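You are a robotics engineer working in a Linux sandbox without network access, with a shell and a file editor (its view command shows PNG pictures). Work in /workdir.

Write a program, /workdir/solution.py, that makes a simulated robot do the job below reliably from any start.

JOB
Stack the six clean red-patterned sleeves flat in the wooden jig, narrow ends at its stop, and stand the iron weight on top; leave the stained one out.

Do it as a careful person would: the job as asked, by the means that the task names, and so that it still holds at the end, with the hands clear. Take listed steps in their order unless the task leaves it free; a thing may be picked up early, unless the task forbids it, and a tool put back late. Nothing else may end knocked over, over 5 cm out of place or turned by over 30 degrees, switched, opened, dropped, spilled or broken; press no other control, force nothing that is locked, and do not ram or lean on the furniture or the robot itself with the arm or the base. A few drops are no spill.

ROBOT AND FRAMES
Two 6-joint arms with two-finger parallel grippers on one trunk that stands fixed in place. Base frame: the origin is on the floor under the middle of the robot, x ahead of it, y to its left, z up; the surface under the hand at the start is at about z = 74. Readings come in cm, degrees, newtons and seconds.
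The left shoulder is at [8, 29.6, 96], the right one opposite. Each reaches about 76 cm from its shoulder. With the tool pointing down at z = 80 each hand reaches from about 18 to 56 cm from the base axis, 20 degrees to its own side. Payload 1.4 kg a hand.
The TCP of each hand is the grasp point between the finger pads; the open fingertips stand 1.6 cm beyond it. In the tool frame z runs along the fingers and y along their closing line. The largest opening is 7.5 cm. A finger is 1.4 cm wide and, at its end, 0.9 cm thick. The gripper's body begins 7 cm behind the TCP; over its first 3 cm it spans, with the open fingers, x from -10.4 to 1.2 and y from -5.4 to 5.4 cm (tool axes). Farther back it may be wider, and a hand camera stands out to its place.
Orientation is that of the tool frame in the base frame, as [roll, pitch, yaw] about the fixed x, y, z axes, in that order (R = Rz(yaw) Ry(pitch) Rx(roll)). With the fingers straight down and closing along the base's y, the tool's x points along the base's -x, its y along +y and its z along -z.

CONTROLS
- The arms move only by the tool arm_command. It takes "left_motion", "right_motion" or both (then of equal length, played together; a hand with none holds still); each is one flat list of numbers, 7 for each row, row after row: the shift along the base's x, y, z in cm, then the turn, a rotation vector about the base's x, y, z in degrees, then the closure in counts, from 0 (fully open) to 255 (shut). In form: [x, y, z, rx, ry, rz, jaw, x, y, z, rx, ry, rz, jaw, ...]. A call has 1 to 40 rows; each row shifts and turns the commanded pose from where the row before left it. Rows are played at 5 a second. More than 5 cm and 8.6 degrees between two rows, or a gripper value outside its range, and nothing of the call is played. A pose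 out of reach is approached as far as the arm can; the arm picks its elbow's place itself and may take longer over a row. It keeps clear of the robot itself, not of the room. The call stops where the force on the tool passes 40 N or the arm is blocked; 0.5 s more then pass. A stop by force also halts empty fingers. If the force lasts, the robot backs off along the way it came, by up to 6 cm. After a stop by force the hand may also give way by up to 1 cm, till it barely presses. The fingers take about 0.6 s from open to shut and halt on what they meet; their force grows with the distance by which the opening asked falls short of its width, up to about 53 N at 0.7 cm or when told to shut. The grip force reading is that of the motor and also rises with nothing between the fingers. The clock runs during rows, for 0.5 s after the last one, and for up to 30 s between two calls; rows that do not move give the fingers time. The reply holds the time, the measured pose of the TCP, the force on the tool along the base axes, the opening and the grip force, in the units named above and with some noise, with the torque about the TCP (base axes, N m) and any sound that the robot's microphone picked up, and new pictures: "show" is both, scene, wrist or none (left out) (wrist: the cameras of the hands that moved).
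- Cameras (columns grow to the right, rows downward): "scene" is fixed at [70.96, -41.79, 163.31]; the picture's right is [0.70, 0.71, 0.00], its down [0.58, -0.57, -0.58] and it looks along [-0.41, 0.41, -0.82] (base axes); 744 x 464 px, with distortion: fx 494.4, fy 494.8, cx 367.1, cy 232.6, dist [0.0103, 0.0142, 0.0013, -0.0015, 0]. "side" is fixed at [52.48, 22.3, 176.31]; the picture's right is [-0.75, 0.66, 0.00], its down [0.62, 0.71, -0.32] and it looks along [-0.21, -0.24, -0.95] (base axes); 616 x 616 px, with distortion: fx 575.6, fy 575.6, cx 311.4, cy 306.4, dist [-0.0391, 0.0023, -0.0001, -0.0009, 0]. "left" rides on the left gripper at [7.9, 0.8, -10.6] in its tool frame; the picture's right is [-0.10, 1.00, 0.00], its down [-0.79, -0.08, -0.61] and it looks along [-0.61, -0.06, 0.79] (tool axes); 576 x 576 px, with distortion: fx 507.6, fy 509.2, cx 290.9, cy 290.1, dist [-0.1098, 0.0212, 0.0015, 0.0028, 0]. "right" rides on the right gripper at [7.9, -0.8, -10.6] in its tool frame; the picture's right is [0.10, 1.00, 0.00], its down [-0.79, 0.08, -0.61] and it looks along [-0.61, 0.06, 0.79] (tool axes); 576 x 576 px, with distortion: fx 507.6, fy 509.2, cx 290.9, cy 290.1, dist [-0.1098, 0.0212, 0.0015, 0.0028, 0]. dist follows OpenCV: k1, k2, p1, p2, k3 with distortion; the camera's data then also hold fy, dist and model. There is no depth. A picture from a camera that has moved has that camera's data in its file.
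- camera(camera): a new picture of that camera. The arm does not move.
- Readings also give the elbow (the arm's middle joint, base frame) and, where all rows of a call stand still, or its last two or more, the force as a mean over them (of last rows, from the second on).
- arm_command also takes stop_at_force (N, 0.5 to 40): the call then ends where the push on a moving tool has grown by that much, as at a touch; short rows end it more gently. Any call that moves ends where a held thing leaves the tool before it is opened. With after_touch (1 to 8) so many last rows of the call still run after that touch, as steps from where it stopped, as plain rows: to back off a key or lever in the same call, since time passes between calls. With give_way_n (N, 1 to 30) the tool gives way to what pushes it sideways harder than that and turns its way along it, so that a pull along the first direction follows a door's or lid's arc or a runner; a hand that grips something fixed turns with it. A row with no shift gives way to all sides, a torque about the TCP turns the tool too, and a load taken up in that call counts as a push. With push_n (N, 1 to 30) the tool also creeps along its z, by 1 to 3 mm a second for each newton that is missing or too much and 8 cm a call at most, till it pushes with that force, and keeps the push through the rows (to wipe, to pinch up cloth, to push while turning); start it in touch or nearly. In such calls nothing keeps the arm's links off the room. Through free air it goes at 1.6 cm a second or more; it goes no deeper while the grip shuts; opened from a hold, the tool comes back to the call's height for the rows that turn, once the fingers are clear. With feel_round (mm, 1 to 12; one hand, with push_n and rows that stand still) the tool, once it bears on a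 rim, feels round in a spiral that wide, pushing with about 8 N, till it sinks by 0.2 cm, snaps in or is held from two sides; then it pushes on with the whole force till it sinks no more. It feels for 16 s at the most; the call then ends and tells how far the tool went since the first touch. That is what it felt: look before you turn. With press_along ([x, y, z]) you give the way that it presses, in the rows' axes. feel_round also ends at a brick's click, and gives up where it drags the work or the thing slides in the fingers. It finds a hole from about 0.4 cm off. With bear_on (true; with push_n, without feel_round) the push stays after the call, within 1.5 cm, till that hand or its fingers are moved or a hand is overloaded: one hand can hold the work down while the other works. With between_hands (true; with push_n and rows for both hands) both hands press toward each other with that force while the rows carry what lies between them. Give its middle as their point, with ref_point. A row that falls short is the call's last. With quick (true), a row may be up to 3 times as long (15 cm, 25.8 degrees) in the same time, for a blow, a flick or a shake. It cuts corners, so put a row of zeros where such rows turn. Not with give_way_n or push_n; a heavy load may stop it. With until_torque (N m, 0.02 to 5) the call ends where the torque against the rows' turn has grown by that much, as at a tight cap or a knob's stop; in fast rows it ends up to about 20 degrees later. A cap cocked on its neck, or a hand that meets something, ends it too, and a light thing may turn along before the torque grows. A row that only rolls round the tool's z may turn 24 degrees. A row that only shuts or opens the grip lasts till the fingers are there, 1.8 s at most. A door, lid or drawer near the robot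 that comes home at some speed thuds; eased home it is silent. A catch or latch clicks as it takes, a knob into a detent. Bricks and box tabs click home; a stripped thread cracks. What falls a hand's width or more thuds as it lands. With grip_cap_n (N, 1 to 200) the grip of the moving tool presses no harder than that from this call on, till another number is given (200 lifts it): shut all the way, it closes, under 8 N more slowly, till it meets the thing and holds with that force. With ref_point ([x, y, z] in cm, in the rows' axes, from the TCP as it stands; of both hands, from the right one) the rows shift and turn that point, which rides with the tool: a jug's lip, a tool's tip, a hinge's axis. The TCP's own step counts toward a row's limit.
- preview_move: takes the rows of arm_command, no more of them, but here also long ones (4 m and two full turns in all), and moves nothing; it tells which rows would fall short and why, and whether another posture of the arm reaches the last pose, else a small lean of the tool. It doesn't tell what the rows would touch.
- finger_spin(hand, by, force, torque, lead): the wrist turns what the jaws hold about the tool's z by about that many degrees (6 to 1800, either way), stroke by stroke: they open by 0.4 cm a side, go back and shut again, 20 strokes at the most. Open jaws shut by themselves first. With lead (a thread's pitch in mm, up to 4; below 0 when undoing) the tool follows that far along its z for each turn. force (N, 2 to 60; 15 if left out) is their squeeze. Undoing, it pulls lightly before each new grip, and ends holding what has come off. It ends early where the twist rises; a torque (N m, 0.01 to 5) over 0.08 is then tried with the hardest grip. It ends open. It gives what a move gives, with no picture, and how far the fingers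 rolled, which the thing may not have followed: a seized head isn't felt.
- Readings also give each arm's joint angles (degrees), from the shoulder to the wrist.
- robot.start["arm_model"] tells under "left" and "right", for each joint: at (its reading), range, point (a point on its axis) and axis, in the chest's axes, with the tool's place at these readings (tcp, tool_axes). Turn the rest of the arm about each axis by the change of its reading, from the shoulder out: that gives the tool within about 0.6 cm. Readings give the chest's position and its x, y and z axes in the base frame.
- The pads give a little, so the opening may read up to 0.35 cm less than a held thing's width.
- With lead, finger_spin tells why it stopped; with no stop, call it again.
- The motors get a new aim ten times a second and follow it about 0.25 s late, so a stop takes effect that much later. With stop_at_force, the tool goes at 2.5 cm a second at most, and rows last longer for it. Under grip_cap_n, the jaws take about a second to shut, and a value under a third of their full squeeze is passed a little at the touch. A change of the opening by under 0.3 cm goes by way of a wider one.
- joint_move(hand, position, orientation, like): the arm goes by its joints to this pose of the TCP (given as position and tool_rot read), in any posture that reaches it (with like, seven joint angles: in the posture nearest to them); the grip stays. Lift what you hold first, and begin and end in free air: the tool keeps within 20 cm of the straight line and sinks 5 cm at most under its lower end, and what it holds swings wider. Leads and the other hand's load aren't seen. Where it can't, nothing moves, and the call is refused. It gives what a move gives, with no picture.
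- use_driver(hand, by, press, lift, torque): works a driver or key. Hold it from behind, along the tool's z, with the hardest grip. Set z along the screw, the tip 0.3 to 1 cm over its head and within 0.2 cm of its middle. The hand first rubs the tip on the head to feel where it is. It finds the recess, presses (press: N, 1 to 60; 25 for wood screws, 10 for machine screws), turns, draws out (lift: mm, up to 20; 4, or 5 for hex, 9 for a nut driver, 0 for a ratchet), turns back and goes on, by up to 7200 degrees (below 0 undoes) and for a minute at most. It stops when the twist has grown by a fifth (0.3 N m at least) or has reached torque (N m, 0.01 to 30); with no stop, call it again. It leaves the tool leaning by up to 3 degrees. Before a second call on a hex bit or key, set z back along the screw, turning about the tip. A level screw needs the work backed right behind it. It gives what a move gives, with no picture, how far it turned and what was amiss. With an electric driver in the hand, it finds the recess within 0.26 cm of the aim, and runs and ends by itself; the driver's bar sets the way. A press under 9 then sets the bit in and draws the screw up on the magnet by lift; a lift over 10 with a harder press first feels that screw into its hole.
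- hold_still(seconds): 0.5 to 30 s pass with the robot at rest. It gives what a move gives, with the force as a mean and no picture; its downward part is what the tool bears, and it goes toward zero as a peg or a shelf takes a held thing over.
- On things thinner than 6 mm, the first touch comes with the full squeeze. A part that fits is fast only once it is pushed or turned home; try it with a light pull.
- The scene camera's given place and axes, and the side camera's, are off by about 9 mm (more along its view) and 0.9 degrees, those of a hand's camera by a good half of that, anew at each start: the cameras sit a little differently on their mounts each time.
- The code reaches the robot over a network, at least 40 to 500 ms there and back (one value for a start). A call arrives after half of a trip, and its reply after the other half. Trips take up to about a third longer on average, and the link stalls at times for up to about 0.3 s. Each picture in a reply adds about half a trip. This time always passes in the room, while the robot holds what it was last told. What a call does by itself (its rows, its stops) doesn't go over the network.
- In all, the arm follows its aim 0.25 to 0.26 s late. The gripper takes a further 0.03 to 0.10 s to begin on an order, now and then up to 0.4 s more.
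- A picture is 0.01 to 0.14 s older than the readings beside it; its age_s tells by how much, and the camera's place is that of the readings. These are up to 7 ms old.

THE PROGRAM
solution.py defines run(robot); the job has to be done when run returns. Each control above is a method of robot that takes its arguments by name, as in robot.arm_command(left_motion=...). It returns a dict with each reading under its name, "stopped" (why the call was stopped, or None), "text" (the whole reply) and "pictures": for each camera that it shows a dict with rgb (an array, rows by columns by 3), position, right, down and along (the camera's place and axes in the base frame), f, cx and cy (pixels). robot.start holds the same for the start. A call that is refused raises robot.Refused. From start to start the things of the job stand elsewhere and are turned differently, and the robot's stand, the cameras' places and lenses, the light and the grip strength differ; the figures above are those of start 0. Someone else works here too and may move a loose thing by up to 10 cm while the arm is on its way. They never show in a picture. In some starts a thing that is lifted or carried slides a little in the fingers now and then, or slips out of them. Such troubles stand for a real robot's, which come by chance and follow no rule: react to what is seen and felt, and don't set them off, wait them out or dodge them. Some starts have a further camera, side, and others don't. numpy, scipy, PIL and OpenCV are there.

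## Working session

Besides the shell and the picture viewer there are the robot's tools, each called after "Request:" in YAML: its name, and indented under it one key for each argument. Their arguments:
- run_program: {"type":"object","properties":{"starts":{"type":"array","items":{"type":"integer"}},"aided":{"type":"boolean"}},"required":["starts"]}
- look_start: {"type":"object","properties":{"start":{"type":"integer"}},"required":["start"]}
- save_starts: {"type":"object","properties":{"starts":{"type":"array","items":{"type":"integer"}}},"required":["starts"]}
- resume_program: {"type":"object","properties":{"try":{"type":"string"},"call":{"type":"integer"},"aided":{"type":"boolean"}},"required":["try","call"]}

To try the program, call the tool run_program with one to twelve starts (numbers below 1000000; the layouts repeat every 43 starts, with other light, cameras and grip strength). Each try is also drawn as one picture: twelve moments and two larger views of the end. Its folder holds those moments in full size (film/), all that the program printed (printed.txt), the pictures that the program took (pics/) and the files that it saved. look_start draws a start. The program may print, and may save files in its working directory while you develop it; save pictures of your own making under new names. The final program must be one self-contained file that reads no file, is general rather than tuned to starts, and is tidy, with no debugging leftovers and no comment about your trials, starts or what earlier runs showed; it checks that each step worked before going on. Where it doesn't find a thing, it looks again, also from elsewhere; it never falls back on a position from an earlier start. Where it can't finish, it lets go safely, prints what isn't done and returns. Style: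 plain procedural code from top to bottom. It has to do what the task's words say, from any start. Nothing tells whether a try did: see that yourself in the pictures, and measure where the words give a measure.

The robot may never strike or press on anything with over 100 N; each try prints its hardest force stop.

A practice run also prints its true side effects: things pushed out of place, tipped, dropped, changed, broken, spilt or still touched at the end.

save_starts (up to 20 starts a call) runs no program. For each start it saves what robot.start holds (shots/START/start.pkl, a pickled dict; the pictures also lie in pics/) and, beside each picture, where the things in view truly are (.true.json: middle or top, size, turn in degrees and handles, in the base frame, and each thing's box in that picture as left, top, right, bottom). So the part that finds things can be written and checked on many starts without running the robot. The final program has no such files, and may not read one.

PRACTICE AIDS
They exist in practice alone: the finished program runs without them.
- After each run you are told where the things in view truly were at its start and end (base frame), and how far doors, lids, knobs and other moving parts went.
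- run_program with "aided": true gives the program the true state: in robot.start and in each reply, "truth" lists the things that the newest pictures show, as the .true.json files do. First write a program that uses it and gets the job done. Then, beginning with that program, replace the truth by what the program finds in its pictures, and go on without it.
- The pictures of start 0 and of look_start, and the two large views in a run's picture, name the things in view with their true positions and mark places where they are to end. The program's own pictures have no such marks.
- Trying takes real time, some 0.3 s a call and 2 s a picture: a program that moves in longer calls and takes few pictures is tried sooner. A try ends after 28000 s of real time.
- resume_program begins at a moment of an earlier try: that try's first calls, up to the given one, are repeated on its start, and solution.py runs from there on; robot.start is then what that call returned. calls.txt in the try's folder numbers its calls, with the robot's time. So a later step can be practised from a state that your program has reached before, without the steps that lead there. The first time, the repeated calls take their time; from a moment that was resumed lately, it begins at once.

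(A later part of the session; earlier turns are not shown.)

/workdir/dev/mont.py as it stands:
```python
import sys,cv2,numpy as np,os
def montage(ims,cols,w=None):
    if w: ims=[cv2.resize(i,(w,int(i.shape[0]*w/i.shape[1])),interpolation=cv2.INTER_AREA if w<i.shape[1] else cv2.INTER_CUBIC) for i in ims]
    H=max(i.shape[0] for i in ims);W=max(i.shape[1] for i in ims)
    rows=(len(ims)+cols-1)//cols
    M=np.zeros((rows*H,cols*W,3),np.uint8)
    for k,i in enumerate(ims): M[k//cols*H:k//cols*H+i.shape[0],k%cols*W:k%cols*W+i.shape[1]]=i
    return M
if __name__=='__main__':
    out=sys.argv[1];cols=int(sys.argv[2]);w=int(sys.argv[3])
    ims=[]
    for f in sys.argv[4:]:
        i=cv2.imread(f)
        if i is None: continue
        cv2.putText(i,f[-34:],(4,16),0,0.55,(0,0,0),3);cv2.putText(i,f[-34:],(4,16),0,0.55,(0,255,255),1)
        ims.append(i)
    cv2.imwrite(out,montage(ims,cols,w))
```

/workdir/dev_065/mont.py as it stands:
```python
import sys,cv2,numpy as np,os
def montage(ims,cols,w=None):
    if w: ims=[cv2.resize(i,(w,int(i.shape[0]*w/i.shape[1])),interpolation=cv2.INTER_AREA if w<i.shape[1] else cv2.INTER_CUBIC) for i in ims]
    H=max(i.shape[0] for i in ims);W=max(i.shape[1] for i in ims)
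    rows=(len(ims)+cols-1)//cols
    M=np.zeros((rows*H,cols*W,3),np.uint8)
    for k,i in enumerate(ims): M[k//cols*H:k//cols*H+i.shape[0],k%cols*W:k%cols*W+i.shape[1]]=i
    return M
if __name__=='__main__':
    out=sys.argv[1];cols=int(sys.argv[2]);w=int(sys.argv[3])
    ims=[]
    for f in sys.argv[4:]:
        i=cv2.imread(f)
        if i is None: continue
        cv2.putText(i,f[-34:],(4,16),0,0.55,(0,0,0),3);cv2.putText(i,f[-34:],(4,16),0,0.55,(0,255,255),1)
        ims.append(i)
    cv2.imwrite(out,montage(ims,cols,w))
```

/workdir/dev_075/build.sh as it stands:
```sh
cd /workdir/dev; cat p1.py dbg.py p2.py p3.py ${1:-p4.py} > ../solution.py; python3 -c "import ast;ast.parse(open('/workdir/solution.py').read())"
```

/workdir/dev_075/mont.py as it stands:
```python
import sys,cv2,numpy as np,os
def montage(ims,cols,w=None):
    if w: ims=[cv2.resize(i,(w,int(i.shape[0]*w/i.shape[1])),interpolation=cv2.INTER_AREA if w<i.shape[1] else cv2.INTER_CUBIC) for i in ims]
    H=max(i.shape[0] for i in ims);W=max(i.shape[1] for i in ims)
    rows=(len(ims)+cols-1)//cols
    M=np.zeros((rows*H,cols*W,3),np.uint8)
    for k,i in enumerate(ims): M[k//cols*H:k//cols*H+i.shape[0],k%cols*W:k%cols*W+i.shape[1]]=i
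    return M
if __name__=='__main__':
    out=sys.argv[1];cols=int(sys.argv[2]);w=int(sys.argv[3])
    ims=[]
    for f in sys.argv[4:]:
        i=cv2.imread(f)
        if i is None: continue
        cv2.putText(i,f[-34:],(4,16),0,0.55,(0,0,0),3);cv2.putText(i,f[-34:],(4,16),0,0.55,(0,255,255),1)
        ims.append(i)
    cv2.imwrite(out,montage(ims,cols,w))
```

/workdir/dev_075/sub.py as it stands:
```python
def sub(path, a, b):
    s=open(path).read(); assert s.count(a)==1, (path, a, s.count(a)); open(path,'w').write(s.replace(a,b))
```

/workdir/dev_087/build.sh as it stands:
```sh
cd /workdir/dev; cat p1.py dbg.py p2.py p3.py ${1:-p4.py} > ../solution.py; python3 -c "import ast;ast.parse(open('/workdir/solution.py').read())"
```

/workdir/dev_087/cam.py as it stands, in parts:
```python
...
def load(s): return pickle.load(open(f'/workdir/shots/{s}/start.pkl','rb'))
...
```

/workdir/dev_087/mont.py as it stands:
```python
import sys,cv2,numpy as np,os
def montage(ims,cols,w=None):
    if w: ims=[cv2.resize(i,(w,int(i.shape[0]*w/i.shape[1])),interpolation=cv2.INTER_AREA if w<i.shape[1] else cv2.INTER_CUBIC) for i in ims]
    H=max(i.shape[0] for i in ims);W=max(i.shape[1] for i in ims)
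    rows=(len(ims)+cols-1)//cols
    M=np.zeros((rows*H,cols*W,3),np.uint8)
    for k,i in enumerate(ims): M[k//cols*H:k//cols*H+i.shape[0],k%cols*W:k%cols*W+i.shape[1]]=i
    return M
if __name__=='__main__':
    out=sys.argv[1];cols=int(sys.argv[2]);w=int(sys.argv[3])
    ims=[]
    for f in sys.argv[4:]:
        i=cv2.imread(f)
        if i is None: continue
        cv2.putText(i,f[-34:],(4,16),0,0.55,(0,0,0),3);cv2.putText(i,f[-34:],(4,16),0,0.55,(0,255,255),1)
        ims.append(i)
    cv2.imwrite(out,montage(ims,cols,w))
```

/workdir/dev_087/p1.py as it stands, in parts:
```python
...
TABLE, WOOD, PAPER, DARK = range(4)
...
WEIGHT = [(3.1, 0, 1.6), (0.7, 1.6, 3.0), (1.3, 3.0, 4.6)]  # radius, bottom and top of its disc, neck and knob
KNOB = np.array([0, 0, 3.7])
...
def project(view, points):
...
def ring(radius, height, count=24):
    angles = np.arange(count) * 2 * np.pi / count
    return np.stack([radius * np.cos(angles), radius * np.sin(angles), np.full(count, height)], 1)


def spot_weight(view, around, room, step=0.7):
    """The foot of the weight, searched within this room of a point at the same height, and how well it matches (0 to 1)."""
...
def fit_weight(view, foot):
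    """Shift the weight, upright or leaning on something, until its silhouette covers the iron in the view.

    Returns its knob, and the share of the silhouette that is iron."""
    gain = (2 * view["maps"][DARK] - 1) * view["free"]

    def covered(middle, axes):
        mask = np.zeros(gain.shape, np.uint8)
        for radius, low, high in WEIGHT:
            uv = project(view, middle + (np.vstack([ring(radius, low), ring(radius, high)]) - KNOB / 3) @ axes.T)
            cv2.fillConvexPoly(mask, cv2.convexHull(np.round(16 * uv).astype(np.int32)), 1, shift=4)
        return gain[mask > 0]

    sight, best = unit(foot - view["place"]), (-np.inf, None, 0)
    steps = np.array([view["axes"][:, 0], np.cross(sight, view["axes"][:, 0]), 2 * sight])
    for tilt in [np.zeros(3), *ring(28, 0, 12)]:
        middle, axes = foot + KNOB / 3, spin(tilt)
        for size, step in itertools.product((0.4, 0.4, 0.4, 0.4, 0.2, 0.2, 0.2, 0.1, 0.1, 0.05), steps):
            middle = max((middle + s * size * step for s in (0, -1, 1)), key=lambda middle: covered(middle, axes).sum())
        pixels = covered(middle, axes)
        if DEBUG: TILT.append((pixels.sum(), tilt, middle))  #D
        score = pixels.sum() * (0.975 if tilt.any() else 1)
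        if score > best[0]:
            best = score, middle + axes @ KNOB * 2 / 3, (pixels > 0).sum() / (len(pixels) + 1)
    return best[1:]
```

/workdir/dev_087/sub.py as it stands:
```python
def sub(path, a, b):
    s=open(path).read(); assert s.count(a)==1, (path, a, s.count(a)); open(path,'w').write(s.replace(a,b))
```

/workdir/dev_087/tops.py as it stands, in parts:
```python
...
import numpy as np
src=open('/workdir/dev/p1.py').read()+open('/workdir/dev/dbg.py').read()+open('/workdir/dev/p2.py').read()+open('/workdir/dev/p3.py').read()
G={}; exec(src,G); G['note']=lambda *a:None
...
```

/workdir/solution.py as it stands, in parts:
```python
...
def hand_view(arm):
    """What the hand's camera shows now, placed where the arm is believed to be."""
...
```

Request:
run_program:
  starts: [5,11,13,14,18,27]
  aided: true

```text
start 5: the program ran to its end; ended at 109 s after 73 calls; force stops 0; side effects: none; picture: runs/092_start5/film.png
truly, at the start (base frame, cm): red-patterned sleeve middle [43.4, 34.2, 75.0]; red-patterned sleeve middle [43.7, 26.9, 75.0]; red-patterned sleeve middle [44.0, 20.1, 75.0]; red-patterned sleeve middle [43.4, 12.9, 75.0]; red-patterned sleeve middle [44.0, -1.1, 75.0]; red-patterned sleeve middle [43.4, -8.2, 75.0]; round iron weight middle [73.0, -17.4, 76.3], turned -16.0 degrees; red locking key middle [33.5, -42.0, 75.0], turned -83.0 degrees; red locking key middle [41.5, -42.0, 75.0], turned -98.0 degrees; stained red-patterned sleeve middle [43.7, 6.1, 75.0]; steel printing frame middle [36.0, -59.5, 74.9], turned -90.0 degrees; spit picture block middle [52.8, -46.5, 75.2], turned -2.0 degrees; letter a block middle [52.8, -40.0, 75.2], turned -87.0 degrees; letter r block middle [52.8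, -53.0, 75.2], turned -96.0 degrees; letter o block middle [60.5, -45.6, 75.2], turned -85.0 degrees; letter m block middle [60.5, -40.0, 75.2], turned -94.0 degrees
truly, at the end (base frame, cm): red-patterned sleeve middle [43.4, 34.2, 75.0]; red-patterned sleeve middle [43.7, 26.9, 75.0]; red-patterned sleeve middle [44.0, 20.1, 75.0]; red-patterned sleeve middle [43.4, 12.9, 75.0]; red-patterned sleeve middle [44.0, -1.1, 75.0]; red-patterned sleeve middle [43.4, -8.2, 75.0]; round iron weight middle [43.6, -24.4, 77.5], turned -26.0 degrees; red locking key middle [33.5, -42.0, 75.0], turned -83.0 degrees; red locking key middle [41.5, -42.0, 75.0], turned -98.0 degrees; steel printing frame middle [36.0, -59.5, 74.9], turned -90.0 degrees; spit picture block middle [52.8, -46.5, 75.2], turned -2.0 degrees; letter a block middle [52.8, -40.0, 75.2], turned -87.0 degrees; letter r block middle [52.8, -53.0, 75.2], turned -96.0 degrees; stained red-patterned sleeve middle [43.7, 6.1, 75.0]; letter o block middle [60.5, -45.6, 75.2], turned -85.0 degrees; letter m block middle [60.5, -40.0, 75.2], turned -94.0 degrees

start 11: the program ran to its end; ended at 132 s after 82 calls; force stops 0; side effects: none; picture: runs/092_start11/film.png
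truly, at the start (base frame, cm): red-patterned sleeve middle [43.4, 39.2, 75.0]; red-patterned sleeve middle [43.7, 31.9, 75.0]; red-patterned sleeve middle [44.0, 25.1, 75.0]; red-patterned sleeve middle [43.4, 17.9, 75.0]; red-patterned sleeve middle [44.0, 4.0, 75.0]; red-patterned sleeve middle [43.4, -3.1, 75.0]; round iron weight middle [70.1, -8.1, 76.3], turned -48.0 degrees; red locking key middle [33.5, -37.0, 75.0], turned -83.0 degrees; red locking key middle [41.5, -37.0, 75.0], turned -98.0 degrees; steel printing frame middle [36.0, -54.5, 74.9], turned -90.0 degrees; stained red-patterned sleeve middle [43.7, 11.2, 75.0]; spit picture block middle [52.8, -41.5, 75.2], turned -2.0 degrees; letter r block middle [52.8, -48.0, 75.2], turned -96.0 degrees; letter a block middle [52.8, -35.0, 75.2], turned -87.0 degrees; letter o block middle [60.5, -40.5, 75.2], turned -85.0 degrees; letter a block middle [60.5, -46.1, 75.2], turned 88.0 degrees
truly, at the end (base frame, cm): red-patterned sleeve middle [43.4, 39.2, 75.0]; red-patterned sleeve middle [43.7, 31.9, 75.0]; red-patterned sleeve middle [44.0, 25.1, 75.0]; red-patterned sleeve middle [43.4, 17.9, 75.0]; red-patterned sleeve middle [44.0, 4.0, 75.0]; red-patterned sleeve middle [43.4, -3.1, 75.0]; round iron weight middle [43.4, -19.5, 77.5], turned -62.0 degrees; red locking key middle [33.5, -37.0, 75.0], turned -83.0 degrees; steel printing frame middle [36.0, -54.5, 74.9], turned -90.0 degrees; red locking key middle [41.5, -37.0, 75.0], turned -98.0 degrees; stained red-patterned sleeve middle [43.7, 11.2, 75.0]; letter r block middle [52.8, -48.0, 75.2], turned -96.0 degrees; spit picture block middle [52.8, -41.5, 75.2], turned -2.0 degrees; letter a block middle [52.8, -35.0, 75.2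], turned -87.0 degrees; letter a block middle [60.5, -46.1, 75.2], turned 88.0 degrees; letter o block middle [60.5, -40.5, 75.2], turned -85.0 degrees

start 13: the program ran to its end; ended at 134 s after 85 calls; force stops 0; side effects: none; picture: runs/092_start13/film.png
truly, at the start (base frame, cm): red-patterned sleeve middle [43.4, 49.2, 75.0]; red-patterned sleeve middle [43.7, 41.9, 75.0]; red-patterned sleeve middle [44.0, 35.1, 75.0]; red-patterned sleeve middle [43.4, 27.9, 75.0]; red-patterned sleeve middle [44.0, 14.0, 75.0]; red-patterned sleeve middle [43.4, 6.9, 75.0]; round iron weight middle [64.6, 9.7, 76.3], turned 29.0 degrees; steel printing frame middle [36.0, -44.5, 74.9], turned -90.0 degrees; red locking key middle [33.5, -27.0, 75.0], turned -83.0 degrees; red locking key middle [41.5, -27.0, 75.0], turned -98.0 degrees; stained red-patterned sleeve middle [43.7, 21.2, 75.0]; letter r block middle [52.8, -38.0, 75.2], turned -96.0 degrees; spit picture block middle [52.8, -31.5, 75.2], turned -2.0 degrees; letter a block middle [52.8, -25.0, 75.2], turned -87.0 degrees; yellow spacing bar middle [38.5, -62.0, 74.6], turned 2.0 degrees; letter a block middle [60.5, -36.1, 75.2], turned 88.0 degrees
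truly, at the end (base frame, cm): red-patterned sleeve middle [43.4, 49.2, 75.0]; red-patterned sleeve middle [43.7, 41.9, 75.0]; red-patterned sleeve middle [44.0, 35.1, 75.0]; red-patterned sleeve middle [43.4, 27.9, 75.0]; red-patterned sleeve middle [44.0, 14.0, 75.0]; red-patterned sleeve middle [43.4, 6.9, 75.0]; round iron weight middle [43.1, -8.3, 77.5], turned 4.0 degrees; steel printing frame middle [36.0, -44.5, 74.9], turned -90.0 degrees; stained red-patterned sleeve middle [43.7, 21.2, 75.0]; red locking key middle [33.5, -27.0, 75.0], turned -83.0 degrees; yellow spacing bar middle [38.5, -62.0, 74.6], turned 2.0 degrees; red locking key middle [41.5, -27.0, 75.0], turned -98.0 degrees; letter r block middle [52.8, -38.0, 75.2], turned -96.0 degrees; spit picture block middle [52.8, -31.5, 75.2], turned -2.0 degrees; letter a block middle [52.8, -25.0, 75.2], turned -87.0 degrees; spit picture block middle [60.5, -47.3, 75.2], turned 3.0 degrees

start 14: the program ran to its end; ended at 188 s after 99 calls; force stops 0; side effects: none; picture: runs/092_start14/film.png
truly, at the start (base frame, cm): red-patterned sleeve middle [38.4, 44.2, 75.0]; red-patterned sleeve middle [38.7, 36.9, 75.0]; red-patterned sleeve middle [39.0, 30.1, 75.0]; red-patterned sleeve middle [38.4, 22.9, 75.0]; red-patterned sleeve middle [39.0, 9.0, 75.0]; red-patterned sleeve middle [38.4, 1.9, 75.0]; round iron weight middle [66.6, -4.7, 76.3], turned -130.0 degrees; red locking key middle [28.5, -32.0, 75.0], turned -83.0 degrees; steel printing frame middle [31.0, -49.5, 74.9], turned -90.0 degrees; red locking key middle [36.5, -32.0, 75.0], turned -98.0 degrees; letter r block middle [47.8, -43.0, 75.2], turned -96.0 degrees; stained red-patterned sleeve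 middle [38.7, 16.2, 75.0]; spit picture block middle [47.8, -36.5, 75.2], turned -2.0 degrees; letter a block middle [47.8, -30.0, 75.2], turned -87.0 degrees; letter a block middle [55.5, -41.1, 75.2], turned 88.0 degrees; letter o block middle [55.5, -35.5, 75.2], turned -85.0 degrees
truly, at the end (base frame, cm): red-patterned sleeve middle [38.4, 44.2, 75.0]; red-patterned sleeve middle [38.7, 36.9, 75.0]; red-patterned sleeve middle [39.0, 30.1, 75.0]; red-patterned sleeve middle [38.4, 22.9, 75.0]; red-patterned sleeve middle [39.0, 9.0, 75.0]; red-patterned sleeve middle [38.4, 1.9, 75.0]; round iron weight middle [38.3, -14.5, 77.5], turned -127.0 degrees; steel printing frame middle [31.0, -49.5, 74.9], turned -90.0 degrees; red locking key middle [28.5, -32.0, 75.0], turned -83.0 degrees; stained red-patterned sleeve middle [38.7, 16.2, 75.0]; red locking key middle [36.5, -32.0, 75.0], turned -98.0 degrees; letter r block middle [47.8, -43.0, 75.2], turned -96.0 degrees; spit picture block middle [47.8, -36.5, 75.2], turned -2.0 degrees; yellow spacing bar middle [33.5, -67.0, 74.6], turned 2.0 degrees; letter a block middle [47.8, -30.0, 75.2], turned -87.0 degrees; letter s block middle [55.5, -46.7, 75.2], turned -93.0 degrees

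start 18: the program crashed; ended at 327 s after 144 calls; force stops 0; side effects: none; picture: runs/092_start18/film.png
truly, at the start (base frame, cm): red-patterned sleeve middle [43.4, 34.2, 75.0]; red-patterned sleeve middle [43.7, 26.9, 75.0]; red-patterned sleeve middle [44.0, 20.1, 75.0]; red-patterned sleeve middle [43.4, 12.9, 75.0]; red-patterned sleeve middle [44.0, -1.1, 75.0]; red-patterned sleeve middle [43.4, -8.2, 75.0]; round iron weight middle [69.2, -18.0, 76.3], turned 179.0 degrees; red locking key middle [33.5, -42.0, 75.0], turned -83.0 degrees; red locking key middle [41.5, -42.0, 75.0], turned -98.0 degrees; steel printing frame middle [36.0, -59.5, 74.9], turned -90.0 degrees; stained red-patterned sleeve middle [43.7, 6.1, 75.0]; spit picture block middle [52.8, -46.5, 75.2], turned -2.0 degrees; letter a block middle [52.8, -40.0, 75.2], turned -87.0 degrees; letter r block middle [52.8, -53.0, 75.2], turned -96.0 degrees; letter o block middle [60.5, -45.6, 75.2], turned -85.0 degrees; letter m block middle [60.5, -40.0, 75.2], turned -94.0 degrees
truly, at the end (base frame, cm): red-patterned sleeve middle [43.4, 34.2, 75.0]; red-patterned sleeve middle [43.7, 26.9, 75.0]; red-patterned sleeve middle [44.0, 20.1, 75.0]; red-patterned sleeve middle [43.4, 12.9, 75.0]; red-patterned sleeve middle [44.0, -1.1, 75.0]; red-patterned sleeve middle [43.4, -8.2, 75.0]; round iron weight middle [79.7, -15.5, 76.3], turned -169.0 degrees; letter m block middle [60.5, -40.0, 75.2], turned -94.0 degrees; letter o block middle [60.5, -45.6, 75.2], turned -85.0 degrees; letter a block middle [52.8, -40.0, 75.2], turned -87.0 degrees; stained red-patterned sleeve middle [43.7, 6.1, 75.0]; spit picture block middle [52.8, -46.5, 75.2],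 turned -2.0 degrees; letter a block middle [60.5, -51.1, 75.2], turned 88.0 degrees; red locking key middle [41.5, -42.0, 75.0], turned -98.0 degrees; printing forme leaflet middle [80.4, -59.5, 87.3], turned -90.0 degrees; letter s block middle [60.5, -56.7, 75.2], turned -93.0 degrees
Traceback (most recent call last):
  File "solution.py", line 1188, in run
    place_weight((right, left), job)
    ~~~~~~~~~~~~^^^^^^^^^^^^^^^^^^^^
  File "solution.py", line 1120, in place_weight
    raise Unfinished("the weight does not stand on the middle of the stack")
<run_path>.Unfinished: the weight does not stand on the middle of the stack

start 27: the program ran to its end; ended at 135 s after 86 calls; force stops 0; side effects: none; picture: runs/092_start27/film.png
truly, at the start (base frame, cm): red-patterned sleeve middle [43.4, 39.2, 75.0]; red-patterned sleeve middle [43.7, 31.9, 75.0]; red-patterned sleeve middle [44.0, 25.1, 75.0]; red-patterned sleeve middle [43.4, 17.9, 75.0]; red-patterned sleeve middle [44.0, 3.9, 75.0]; red-patterned sleeve middle [43.4, -3.2, 75.0]; round iron weight middle [68.5, -23.0, 76.3], turned 19.0 degrees; stained red-patterned sleeve middle [43.7, 11.1, 75.0]; red locking key middle [33.5, -37.0, 75.0], turned -83.0 degrees; steel printing frame middle [36.0, -54.5, 74.9], turned -90.0 degrees; red locking key middle [41.5, -37.0, 75.0], turned -98.0 degrees; spit picture block middle [52.8, -41.5, 75.2], turned -2.0 degrees; letter r block middle [52.8, -48.0, 75.2], turned -96.0 degrees; letter a block middle [52.8, -35.0, 75.2], turned -87.0 degrees; letter a block middle [60.5, -46.1, 75.2], turned 88.0 degrees; letter o block middle [60.5, -40.6, 75.2], turned -85.0 degrees
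truly, at the end (base frame, cm): red-patterned sleeve middle [43.4, 39.2, 75.0]; red-patterned sleeve middle [43.7, 31.9, 75.0]; red-patterned sleeve middle [44.0, 25.1, 75.0]; red-patterned sleeve middle [43.4, 17.9, 75.0]; red-patterned sleeve middle [44.0, 3.9, 75.0]; red-patterned sleeve middle [43.4, -3.2, 75.0]; round iron weight middle [43.4, -19.4, 77.5], turned 36.0 degrees; red locking key middle [33.5, -37.0, 75.0], turned -83.0 degrees; steel printing frame middle [36.0, -54.5, 74.9], turned -90.0 degrees; red locking key middle [41.5, -37.0, 75.0], turned -98.0 degrees; stained red-patterned sleeve middle [43.7, 11.1, 75.0]; spit picture block middle [52.8, -41.5, 75.2], turned -2.0 degrees; letter r block middle [52.8, -48.0, 75.2], turned -96.0 degrees; letter a block middle [52.8, -35.0, 75.2], turned -87.0 degrees; letter a block middle [60.5, -46.1, 75.2], turned 88.0 degrees; letter o block middle [60.5, -40.6, 75.2], turned -85.0 degrees
```

```bash
cd /workdir && for r in runs/092_*; do echo "== $r"; sed -n '/SHOVED/,$p' $r/log.txt | grep -E "SHOVED|WEIGHT|draw|plan|knob|RESYNC|stopped" | sed -E "s/\{'tilt': ([0-9.]+).*\}/tilt \1/; s/jig \[[^]]*\]//" | cut -c1-150; done
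```

```text
== runs/092_start11
SHOVED 76
     WEIGHT [76.7 -5.7 76.3]  tilt 0 
   draw right 73.27034625610924
   knob [0.  2.8 0. ] 0.64 [1.38 3.01 0.22] 0.95
   knob [-2.1  0.7  0. ] 0.59 [-0.09  0.31 -0.13] 0.93
     WEIGHT [76.7 -5.7 76.3]  tilt 0 ('tcp-knob', array([-0.94,  0.24,  2.76]))
     WEIGHT [76.7 -5.7 76.3]  tilt 0 ('tcp-knob', array([-0.53,  0.42,  2.55]))
     WEIGHT [70.8 -7.3 76.3]  tilt 0 ('tcp-knob', array([-0.76,  0.23,  2.56]))
     WEIGHT [70.8 -7.3 76.3]  tilt 0 
   draw right 67.50837896458414
   knob [0.7 2.8 0. ] 0.78 [ 1.11  3.06 -0.24] 0.95
   knob [-1.4  0.   0. ] 0.67 [-0.44  0.    0.16] 0.97
     WEIGHT [70.8 -7.3 76.3]  tilt 0 ('tcp-knob', array([-0.94,  0.3 ,  3.63]))
     WEIGHT [71.  -7.2 76.3]  tilt 0 ('tcp-knob', array([-0.7 ,  0.43,  2.72]))
     WEIGHT [65.8 -8.7 76.3]  tilt 0 ('tcp-knob', array([-0.81,  0.13,  2.71]))
     WEIGHT [65.8 -8.7 76.3]  tilt 0 
   plan right 45 [65.44 -9.58 74.  ] [30.97 16.12]
   knob [0.  0.7 0. ] 0.78 [ 1.    1.58 -0.72] 0.98
   plan right 50 [66.44 -8.   74.  ] [44.01 28.12]
   knob [ 0.  -0.7  0. ] 0.62 [-0.33 -0.64  0.33] 0.96
     WEIGHT [65.8 -8.7 76.3]  tilt 0 ('tcp-knob', array([0.27, 0.22, 0.23]))
     WEIGHT [63.7 -9.4 79.5]  tilt 6 ('tcp-knob', array([0.72, 0.32, 0.57]))
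     WEIGHT [ 43.2 -19.6  81.7]  tilt 0 ('tcp-knob', array([0.2 , 0.26, 0.21]))
     WEIGHT [ 43.6 -19.5  79.6]  tilt 0 ('tcp-knob', array([0.17, 0.29, 0.17]))
     WEIGHT [ 43.8 -19.4  78.6]  tilt 1 ('tcp-knob', array([0.13, 0.28, 0.17]))
     WEIGHT [ 43.4 -19.5  77.5]  tilt 1 ('tcp-knob', array([0.15, 0.3 , 0.24]))
     WEIGHT [ 43.4 -19.5  77.5]  tilt 0 
== runs/092_start13
SHOVED 72.49486639627538
     WEIGHT [74.5  6.5 76.3]  tilt 0 
   draw left 72.66617810558647
   knob [-0.7  1.4  0. ] 0.69 [ 0.69  0.48 -0.35] 0.95
   knob [-1.4  0.7  0. ] 0.62 [-0.19 -0.03  0.01] 0.95
     WEIGHT [74.5  6.5 76.3]  tilt 0 ('tcp-knob', array([-0.99,  0.4 ,  2.43]))
     WEIGHT [74.6  6.5 76.3]  tilt 0 ('tcp-knob', array([-0.51,  0.06,  2.34]))
     WEIGHT [69.1  8.8 76.3]  tilt 0 ('tcp-knob', array([-0.81, -0.17,  2.23]))
     WEIGHT [69.1  8.8 76.3]  tilt 0 
   draw left 66.68683441417006
   knob [0.  1.4 0. ] 0.84 [ 0.35  0.65 -0.37] 0.97
   knob [0. 0. 0.] 0.85 [-0.08  0.34  0.11] 0.98
     WEIGHT [69.1  8.8 76.3]  tilt 0 ('tcp-knob', array([-1.22,  0.56,  2.97]))
     WEIGHT [69.5  8.7 76.3]  tilt 0 ('tcp-knob', array([-0.91,  0.48,  2.63]))
     WEIGHT [64.3 10.9 76.3]  tilt 0 ('tcp-knob', array([-1.16,  0.24,  2.54]))
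     WEIGHT [64.3 10.9 76.3]  tilt 0 
   plan left 40 [64.04 10.83 74.  ] [-18.27 -46.8 ]
   knob [-0.7  0.   0. ] 0.86 [ 1.64 -1.03 -1.76] 0.98
   plan left 45 [65.68  9.8  74.  ] [-18.69 -46.8 ]
   knob [-1.4 -0.7  0. ] 0.73 [-1.   -0.35  0.24] 0.96
     WEIGHT [64.3 10.9 76.3]  tilt 0 ('tcp-knob', array([ 0.31, -1.51, -1.15]))
     WEIGHT [62.  11.6 79.6]  tilt 6 ('tcp-knob', array([ 0.88, -1.54, -0.78]))
     WEIGHT [43.  -8.  81.5]  tilt 2 ('tcp-knob', array([ 0.17, -1.66, -0.53]))
     WEIGHT [43.3 -8.4 80.2]  tilt 1 ('tcp-knob', array([ 0.27, -1.32, -0.81]))
     WEIGHT [43.6 -8.8 79.8]  tilt 0 ('tcp-knob', array([ 0.09, -1.51, -0.78]))
     WEIGHT [43.1 -8.3 77.6]  tilt 2 ('tcp-knob', array([ 0.13, -1.49, -0.8 ]))
     WEIGHT [43.1 -8.3 77.5]  tilt 0 
== runs/092_start14
SHOVED 75.825464553419
     WEIGHT [74.1 -1.3 76.3]  tilt 0 
   draw right 73.62726056144862
   RESYNC 3.49 []
   knob [-6.3 -0.7  0. ] 0.42 [-1.56  0.88  0.12] 0.68
     WEIGHT [74.1 -1.3 76.3]  tilt 0 
   draw right 73.62726056144862
   RESYNC 2.8 []
   knob [-2.1  0.7  0. ] 0.44 [ 1.4   1.47 -0.06] 0.81
   knob [-1.4  0.7  0. ] 0.11 [-0.    0.36 -0.45] 0.87
     WEIGHT [74.1 -1.3 76.3]  tilt 0 
   draw right 73.62726056144862
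   knob [-0.7  1.4  0. ] 0.53 [ 0.91  1.55 -0.15] 0.91
   knob [-2.1  0.   0. ] 0.26 [ 0.45  0.16 -0.32] 0.87
     WEIGHT [74.1 -1.3 76.3]  tilt 0 ('tcp-knob', array([-0.25,  0.29,  2.2 ]))
     WEIGHT [74.2 -1.3 76.3]  tilt 0 ('tcp-knob', array([0.32, 0.46, 1.97]))
     WEIGHT [68.8 -3.2 76.3]  tilt 0 ('tcp-knob', array([-0.11, -0.01,  2.08]))
     WEIGHT [68.8 -3.2 76.3]  tilt 0 
   draw right 68.03542275920854
   knob [0.  2.1 0. ] 0.7 [ 1.24  2.46 -0.58] 0.95
   knob [-0.7  0.   0. ] 0.69 [-0.43  0.24 -0.06] 0.97
     WEIGHT [68.8 -3.2 76.3]  tilt 0 ('tcp-knob', array([-0.01,  0.45,  2.71]))
     WEIGHT [69.  -3.1 76.3]  tilt 0 ('tcp-knob', array([0.28, 0.58, 2.17]))
     WEIGHT [63.9 -4.9 76.3]  tilt 0 ('tcp-knob', array([-0.06,  0.12,  2.22]))
     WEIGHT [63.9 -4.9 76.3]  tilt 0 
   plan right 45 [64.33 -5.58 74.  ] [22.72 25.72]
   knob [0.7 1.4 0. ] 0.76 [0.43 1.37 0.15] 0.98
   plan right 45 [64.76 -4.21 74.  ] [23.7  25.72]
   knob [0.  0.7 0. ] 0.65 [-0.15  0.05  0.29] 0.97
     WEIGHT [63.9 -4.9 76.3]  tilt 0 ('tcp-knob', array([0.69, 0.72, 0.81]))
     WEIGHT [62.1 -5.6 79.6]  tilt 6 ('tcp-knob', array([1.2 , 0.65, 1.12]))
     WEIGHT [ 38.5 -14.4  82.6]  tilt 1 ('tcp-knob', array([ 0.25,  0.26, -0.04]))
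     WEIGHT [ 38.6 -14.4  79.7]  tilt 0 ('tcp-knob', array([0.27, 0.19, 0.04]))
     WEIGHT [ 38.8 -14.3  78.9]  tilt 1 ('tcp-knob', array([0.29, 0.22, 0.05]))
     WEIGHT [ 38.3 -14.5  77.6]  tilt 1 ('tcp-knob', array([0.33, 0.29, 0.09]))
     WEIGHT [ 38.3 -14.5  77.5]  tilt 0 
== runs/092_start18
SHOVED 74.6777454374874
     WEIGHT [ 79.7 -15.5  76.3]  tilt 0 
   draw right 75.5104931693502
   knob [-0.7  2.1  0. ] 0.61 [-0.68  1.75  0.86] 0.94
   knob [-2.1  0.7  0. ] 0.14 [-0.46  0.28 -0.27] 0.93
     WEIGHT [ 79.7 -15.5  76.3]  tilt 0 
   draw right 75.5104931693502
   knob [-1.4  2.1  0. ] 0.64 [-0.77  1.63  0.93] 0.95
   knob [-2.1  0.7  0. ] -0.0 [-0.27  0.4  -0.4 ] 0.94
     WEIGHT [ 79.7 -15.5  76.3]  tilt 0 
   draw right 75.5104931693502
   knob [-4.2  2.1  0. ] 0.57 [-1.14  2.    0.92] 0.93
   knob [-2.1  0.7  0. ] 0.07 [ 0.1   0.08 -0.38] 0.94
     WEIGHT [ 79.7 -15.5  76.3]  tilt 0 
   draw right 75.5104931693502
   knob [-4.2  1.4  0. ] 0.64 [-0.78  1.6   0.9 ] 0.95
   knob [-2.1  2.1  0. ] 0.1 [-0.3   0.48 -0.31] 0.94
     WEIGHT [ 79.7 -15.5  76.3]  tilt 0 
   draw right 75.5104931693502
   knob [-0.7  2.1  0. ] 0.62 [-0.66  1.56  0.93] 0.95
   knob [-2.1  2.1  0. ] 0.0 [-0.49  0.56 -0.37] 0.93
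     WEIGHT [ 79.7 -15.5  76.3]  tilt 0 
   draw right 75.5104931693502
   knob [-4.2  2.1  0. ] 0.57 [-0.85  2.03  0.92] 0.95
   knob [-2.1  0.7  0. ] 0.16 [-0.39  0.07 -0.28] 0.93
     WEIGHT [ 79.7 -15.5  76.3]  tilt 0 
   draw right 75.5104931693502
   knob [-1.4  2.1  0. ] 0.62 [-0.56  1.69  0.89] 0.95
   knob [-2.1  0.7  0. ] 0.07 [-0.46  0.4  -0.34] 0.94
     WEIGHT [ 79.7 -15.5  76.3]  tilt 0 
   draw right 75.5104931693502
   knob [-3.5  2.1  0. ] 0.59 [-0.76  2.    0.9 ] 0.94
   knob [-2.1  0.7  0. ] 0.16 [-0.29  0.1  -0.33] 0.94
     WEIGHT [ 79.7 -15.5  76.3]  tilt 0 
   draw right 75.5104931693502
   knob [0.  2.1 0. ] 0.63 [-0.76  1.59  0.96] 0.95
   knob [-2.1  0.7  0. ] 0.13 [-0.36  0.46 -0.36] 0.93
     WEIGHT [ 79.7 -15.5  76.3]  tilt 0 
   draw right 75.5104931693502
   knob [-1.4  2.1  0. ] 0.65 [-0.65  1.65  0.93] 0.95
   knob [-2.1  2.1  0. ] -0.04 [-0.71  0.43 -0.34] 0.92
     WEIGHT [ 79.7 -15.5  76.3]  tilt 0 
   draw right 75.5104931693502
   knob [-4.2  2.1  0. ] 0.57 [-1.13  2.05  0.98] 0.94
   knob [-2.1  0.7  0. ] 0.11 [ 0.19  0.07 -0.43] 0.93
     WEIGHT [ 79.7 -15.5  76.3]  tilt 0 
   draw right 75.5104931693502
   knob [-2.8  2.1  0. ] 0.64 [-0.64  1.75  0.9 ] 0.95
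   knob [-2.1  0.7  0. ] 0.2 [-0.37  0.3  -0.33] 0.94
== runs/092_start27
SHOVED 72.40250478027764
     WEIGHT [ 78.2 -21.5  76.3]  tilt 0 
   draw right 71.59955188849582
   knob [4.2 1.4 0. ] 0.65 [1.47 1.78 1.57] 0.96
   knob [-2.1  1.4  0. ] 0.55 [-0.45  0.65 -0.44] 0.94
     WEIGHT [ 78.2 -21.5  76.3]  tilt 0 ('tcp-knob', array([-1.5 ,  1.5 ,  4.08]))
     WEIGHT [ 78.3 -21.5  76.3]  tilt 0 ('tcp-knob', array([-1.14,  1.66,  3.52]))
     WEIGHT [ 72.2 -21.9  76.3]  tilt 0 ('tcp-knob', array([-1.19,  1.25,  3.52]))
     WEIGHT [ 72.2 -21.9  76.3]  tilt 0 
   plan right 50 [ 71.57 -22.2   74.  ] [ 6.78 27.85]
   knob [-2.8  0.7  0. ] 0.48 [ 0.8   0.32 -2.1 ] 0.94
   draw right 66.8718295354225
   knob [0. 0. 0.] 0.79 [ 0.11 -0.09  0.  ] 0.98
   knob [-0.7  0.   0. ] 0.79 [-0.51  0.16 -0.11] 0.98
     WEIGHT [ 72.2 -21.9  76.3]  tilt 0 ('tcp-knob', array([-1.37, -0.22,  1.42]))
     WEIGHT [ 72.4 -21.9  76.3]  tilt 0 ('tcp-knob', array([-1.28, -0.15,  0.43]))
     WEIGHT [ 67.1 -22.1  76.3]  tilt 0 ('tcp-knob', array([-1.33, -0.59,  0.81]))
     WEIGHT [ 67.1 -22.1  76.3]  tilt 0 
   plan right 40 [ 66.67 -22.9   74.  ] [ 6.67 15.85]
   knob [-2.1  0.   0. ] 0.75 [ 0.61  0.57 -1.68] 0.96
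   plan right 40 [ 67.28 -22.33  74.  ] [ 7.13 15.85]
   knob [-0.7  0.   0. ] 0.74 [-0.66  0.06  0.08] 0.97
     WEIGHT [ 67.1 -22.   76.3]  tilt 0 ('tcp-knob', array([-0.43, -0.31, -1.05]))
     WEIGHT [ 64.9 -22.3  79.8]  tilt 5 ('tcp-knob', array([ 0.15, -0.41, -0.58]))
     WEIGHT [ 43.1 -19.5  81.8]  tilt 1 ('tcp-knob', array([-0.01, -0.01,  0.05]))
     WEIGHT [ 43.7 -19.4  80.1]  tilt 1 ('tcp-knob', array([-0.08,  0.02, -0.11]))
     WEIGHT [ 44.  -19.2  79.1]  tilt 0 ('tcp-knob', array([-0.11, -0.09, -0.1 ]))
     WEIGHT [ 43.4 -19.4  77.6]  tilt 2 ('tcp-knob', array([-0.05, -0.05, -0.21]))
     WEIGHT [ 43.4 -19.4  77.5]  tilt 0 
== runs/092_start5
SHOVED 76
     WEIGHT [ 70.1 -17.8  76.3]  tilt 0 
   plan right 50 [ 70.13 -19.32  74.  ] [ 9.45 32.39]
   knob [-2.1  1.4  0. ] 0.71 [ 1.12  2.45 -0.28] 0.96
   draw right 66.56719028304816
   knob [0. 0. 0.] 0.86 [-0.07 -0.42 -0.07] 0.98
   knob [0. 0. 0.] 0.79 [-0.23  0.05 -0.02] 0.98
     WEIGHT [ 70.1 -17.8  76.3]  tilt 0 ('tcp-knob', array([-0.47,  0.04,  2.99]))
     WEIGHT [ 70.5 -17.7  76.3]  tilt 0 ('tcp-knob', array([-0.14,  0.54,  2.53]))
     WEIGHT [ 65.1 -18.4  76.3]  tilt 0 ('tcp-knob', array([-0.38, -0.03,  2.61]))
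     WEIGHT [ 65.1 -18.4  76.3]  tilt 0 
   plan right 40 [ 65.23 -20.02  74.  ] [9.56 8.39]
   knob [-0.7  1.4  0. ] 0.79 [ 0.96  1.89 -0.84] 0.98
   plan right 40 [ 66.19 -18.14  74.  ] [11.15  8.39]
   knob [-2.1  0.   0. ] 0.68 [-0.92  0.28  0.5 ] 0.97
     WEIGHT [ 65.1 -18.3  76.3]  tilt 0 ('tcp-knob', array([0.2 , 0.37, 0.15]))
     WEIGHT [ 63.1 -18.7  80.3]  tilt 5 ('tcp-knob', array([0.56, 0.38, 0.42]))
     WEIGHT [ 43.1 -24.7  81.6]  tilt 1 ('tcp-knob', array([0.26, 0.17, 0.17]))
     WEIGHT [ 43.9 -24.4  79.8]  tilt 0 ('tcp-knob', array([0.18, 0.09, 0.17]))
     WEIGHT [ 43.9 -24.3  78.8]  tilt 0 ('tcp-knob', array([ 0.27, -0.09,  0.18]))
     WEIGHT [ 43.6 -24.4  77.5]  tilt 1 ('tcp-knob', array([ 0.24, -0.  ,  0.15]))
     WEIGHT [ 43.6 -24.4  77.5]  tilt 0 
```

```bash
cd /workdir && ls runs/092_start14/*.jpg | head -14 | xargs -n1 basename | tr '\n' ' '; python3 dev/mont.py dev/a.png 2 800 runs/092_start14/v05*.jpg runs/092_start14/v07*.jpg runs/092_start14/v08*.jpg runs/092_start18/v05*.jpg runs/092_start18/v06*.jpg runs/092_start14/v11*.jpg; sed -n '/SHOVED/,$p' runs/092_start14/log.txt | head -14 | cut -c1-160
```

```text
v01_weight.jpg v02_weight.jpg v03_weight.jpg v04_weight.jpg v05_weight.jpg v06_weight.jpg v07_weight.jpg v08_weight.jpg v09_weight.jpg v10_weight.jpg v11_weight.jpg v12_weight.jpg v13_weight.jpg v14_weight.jpg SHOVED 75.825464553419
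  mv r t 44.4 err [-2.44 -0.52 -5.71] [ 1.48 10.14 -1.49] F [-4.6  3.  -1. ] gap 1.56 
   scene weight [74.13 -2.08 74.  ] 0.7846858944084949 [49.39 12.97 74.  ]
     WEIGHT [74.1 -1.3 76.3] jig [49.25 13.2  76.3 ] {'tilt': 0, 'foot_top_z': [74.0, 78.6]} 
   draw right 73.62726056144862
  mv r t 51.1 err [-2.87 -0.67 -6.34] [-0.08  6.73  8.52] F [-5.4 -1.6  3.3] gap 7.47 
  mv r t 53.0 err [-1.93 -0.93 -2.75] [ 3.54  3.7  10.2 ] F [-15.7 -10.4  16.4] gap 7.42 
   RESYNC 3.49 []
   dump 5
   knob [-6.3 -0.7  0. ] 0.42 [-1.56  0.88  0.12] 0.68
  mv r t 58.6 err [-0.65  0.65 -1.95] [-2.51 -2.08 -0.74] F [-0.8  1.1 -2.5] gap 7.46 
   scene weight [74.13 -2.08 74.  ] 0.8194125538199506 [49.39 12.97 74.  ]
     WEIGHT [74.1 -1.3 76.3] jig [49.25 13.2  76.3 ] {'tilt': 0, 'foot_top_z': [74.0, 78.6]} 
   draw right 73.62726056144862
```

View /workdir/dev/a.png

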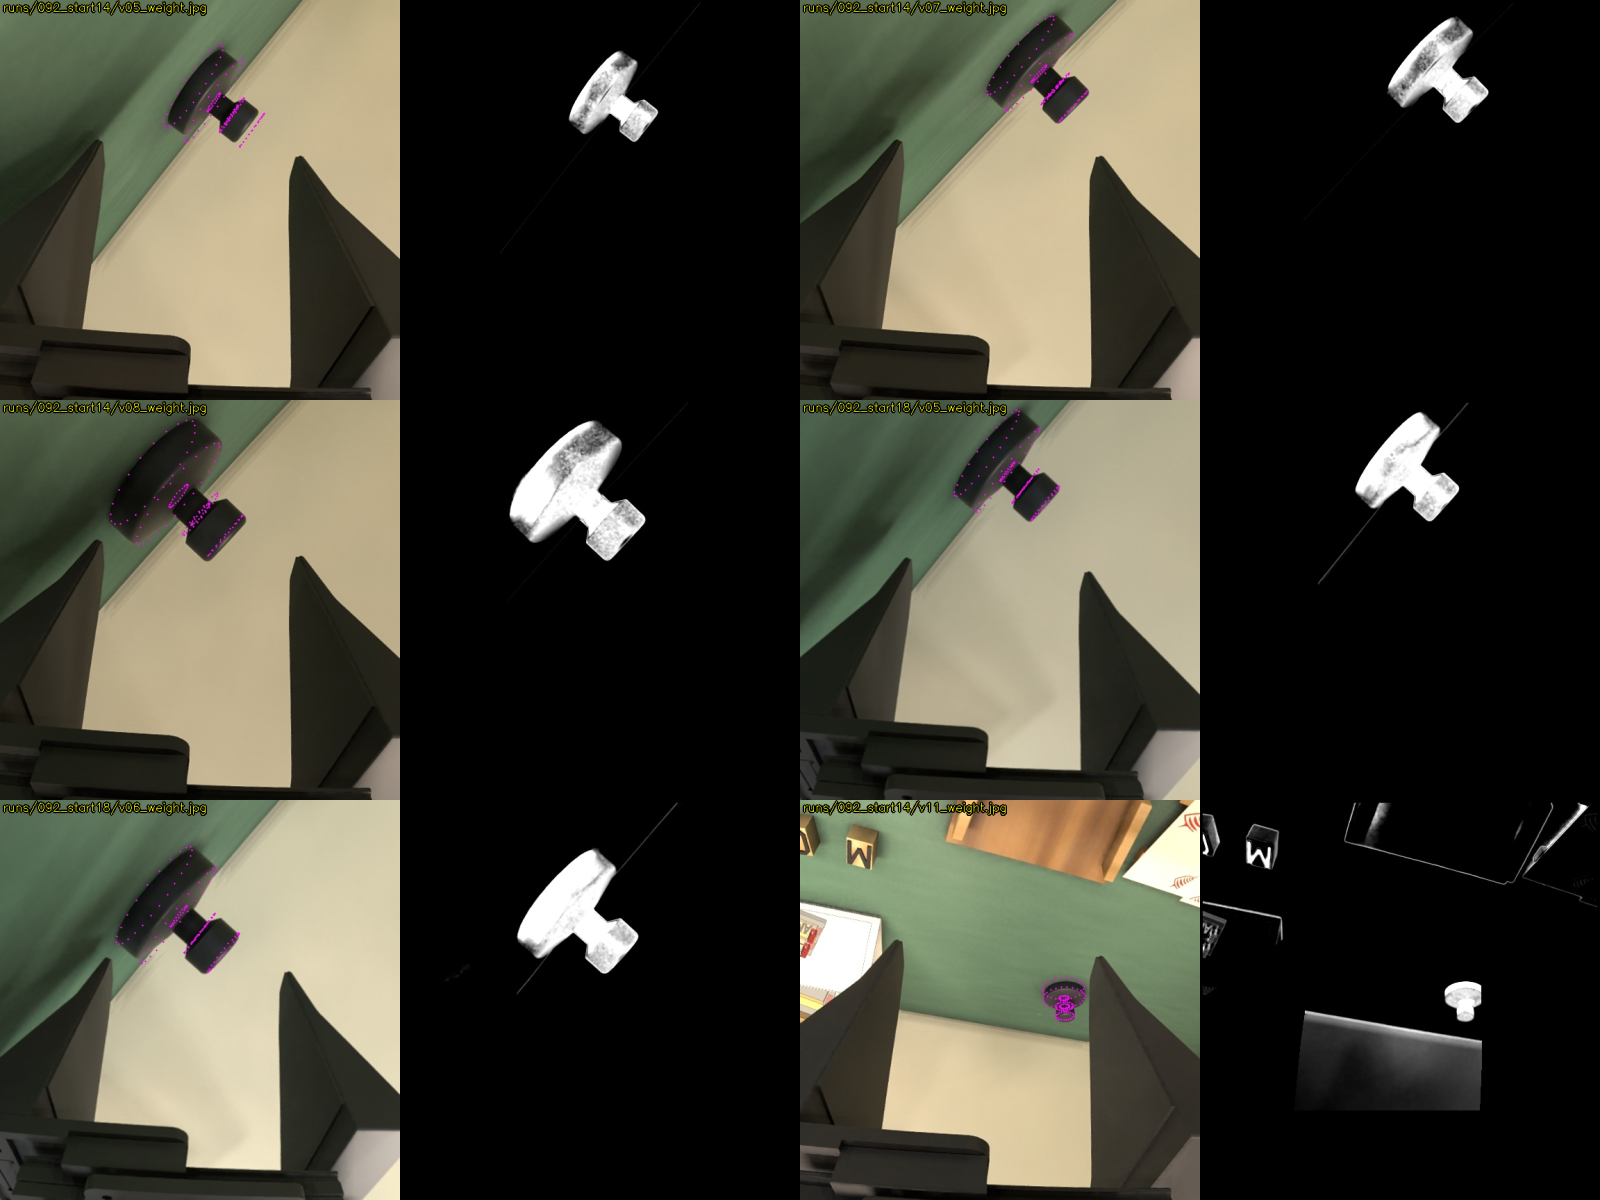

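```bash
cd /workdir && python3 - <<'E'
import sys; sys.path.insert(0,'dev')
from sub import sub
sub('dev/p1.py','''    Returns its knob, and the share of the silhouette that is iron."""
    gain = (2 * view["maps"][DARK] - 1) * view["free"]

    def covered(middle, axes):
        mask = np.zeros(gain.shape, np.uint8)
        for radius, low, high in WEIGHT:
            uv = project(view, middle + (np.vstack([ring(radius, low), ring(radius, high)]) - KNOB / 3) @ axes.T)
''','''    Returns its knob, and the share of the silhouette that is iron, less that of a band around it."""
    gain = (2 * view["maps"][DARK] - 1) * view["free"]

    def covered(middle, axes, margin=0.0):
        mask = np.zeros(gain.shape, np.uint8)
        for radius, low, high in np.add(WEIGHT, [margin, -margin, margin]):
            uv = project(view, middle + (np.vstack([ring(radius, low), ring(radius, high)]) - KNOB / 3) @ axes.T)
''')
sub('dev/p1.py','''        pixels = covered(middle, axes)
''','''        pixels, wider = covered(middle, axes), covered(middle, axes, 1.0)
''')
sub('dev/p1.py','''            best = score, middle + axes @ KNOB * 2 / 3, (pixels > 0).sum() / (len(pixels) + 1)
''','''            iron, around = (pixels > 0).sum(), (wider > 0).sum() - (pixels > 0).sum()
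            best = score, middle + axes @ KNOB * 2 / 3, iron / (len(pixels) + 1) - around / (len(wider) - len(pixels) + 1)
''')
E
sh dev/build.sh; cat > /tmp/ev.py <<'E'
import sys,glob,pickle,numpy as np
sys.path.insert(0,'/workdir')
import solution as S
from multiprocessing import Pool
def one(f):
    arm,job=pickle.load(open(f,'rb'))
    if 'knob' not in job: return None
    arm['robot']=None
    view=S.hand_view(arm); foot=job['knob']-S.KNOB
    out=[]
    for off in ([0,0,0],[-14,-14,0]):
        rough,match=S.spot_weight(view,foot+off,(9,9) if not any(off) else (3,3))
        knob,share=S.fit_weight(view,rough)
        out.append((round(match,2),round(share,2),(knob-S.KNOB-foot-off).round(1)))
    return f,out
fs=[f for p in ('065','070','088','092') for f in sorted(glob.glob('/workdir/runs/%s*/d*.pkl'%p)) if p=='092' or int(f[-6:-4])>36]
with Pool(4) as P: R=[r for r in P.map(one,fs) if r]
print(len(R))
for f,o in sorted(R,key=lambda r:r[1][0][1])[:14]: print(f[14:],o[0])
print(np.percentile([o[0][1] for f,o in R],[5,25,50,75]))
print('negatives')
for f,o in sorted([r for r in R if (np.abs(r[1][1][2])<4).all()],key=lambda r:-r[1][1][1])[:8]: print(f[14:],o[1])
E
time python3 /tmp/ev.py
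```

```text
137
092_start14/d07.pkl (np.float64(0.3), np.float64(0.65), array([ 3.9,  0.3, -1.8]))
092_start14/d05.pkl (np.float64(0.42), np.float64(0.68), array([-1.6,  0.9,  0.1]))
092_start18/d26.pkl (np.float64(0.5), np.float64(0.78), array([-1.6,  0.3, -0. ]))
092_start14/d06.pkl (np.float64(0.44), np.float64(0.79), array([ 1.4,  1.5, -0.1]))
092_start18/d16.pkl (np.float64(0.5), np.float64(0.81), array([-1.6,  0.2, -0. ]))
065_start48/d45.pkl (np.float64(0.62), np.float64(0.83), array([ 0.2, -0. ,  0.1]))
092_start18/d20.pkl (np.float64(0.51), np.float64(0.83), array([-1.6,  0.3, -0.1]))
088_start152/d44.pkl (np.float64(0.66), np.float64(0.84), array([-0.8,  0.1,  0.7]))
092_start14/d09.pkl (np.float64(0.3), np.float64(0.84), array([ 0.3,  0.2, -0.3]))
092_start18/d24.pkl (np.float64(0.48), np.float64(0.84), array([-1.6,  0.5, -0.2]))
092_start14/d08.pkl (np.float64(0.53), np.float64(0.85), array([ 0.9,  1.5, -0.1]))
092_start18/d06.pkl (np.float64(0.41), np.float64(0.85), array([-1.5,  0.4, -0.1]))
065_start44/d49.pkl (np.float64(0.69), np.float64(0.86), array([-0.7, -0. ,  0.6]))
088_start139/d47.pkl (np.float64(0.76), np.float64(0.86), array([-0.3,  0.3,  0.3]))
[0.84 0.91 0.93 0.95]
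negatives
065_start43/d50.pkl (np.float64(-1.0), np.float64(0.0), array([-2.8, -2.8,  0. ]))
065_start43/d51.pkl (np.float64(-1.0), np.float64(0.0), array([-2.8, -2.8,  0. ]))
065_start44/d48.pkl (np.float64(-1.0), np.float64(0.0), array([-2.8, -2.8,  0. ]))
065_start44/d49.pkl (np.float64(-1.0), np.float64(0.0), array([-2.8, -2.8,  0. ]))
065_start45/d45.pkl (np.float64(-1.0), np.float64(0.0), array([-2.8, -2.8,  0. ]))
065_start45/d46.pkl (np.float64(-1.0), np.float64(0.0), array([-2.8, -2.8,  0. ]))
065_start46/d58.pkl (np.float64(-1.0), np.float64(0.0), array([-2.8, -2.8,  0. ]))
065_start46/d60.pkl (np.float64(-1.0), np.float64(0.0), array([-2.8, -2.8,  0. ]))
real	1m3.897s
user	1m57.840s
sys	0m1.383s
```

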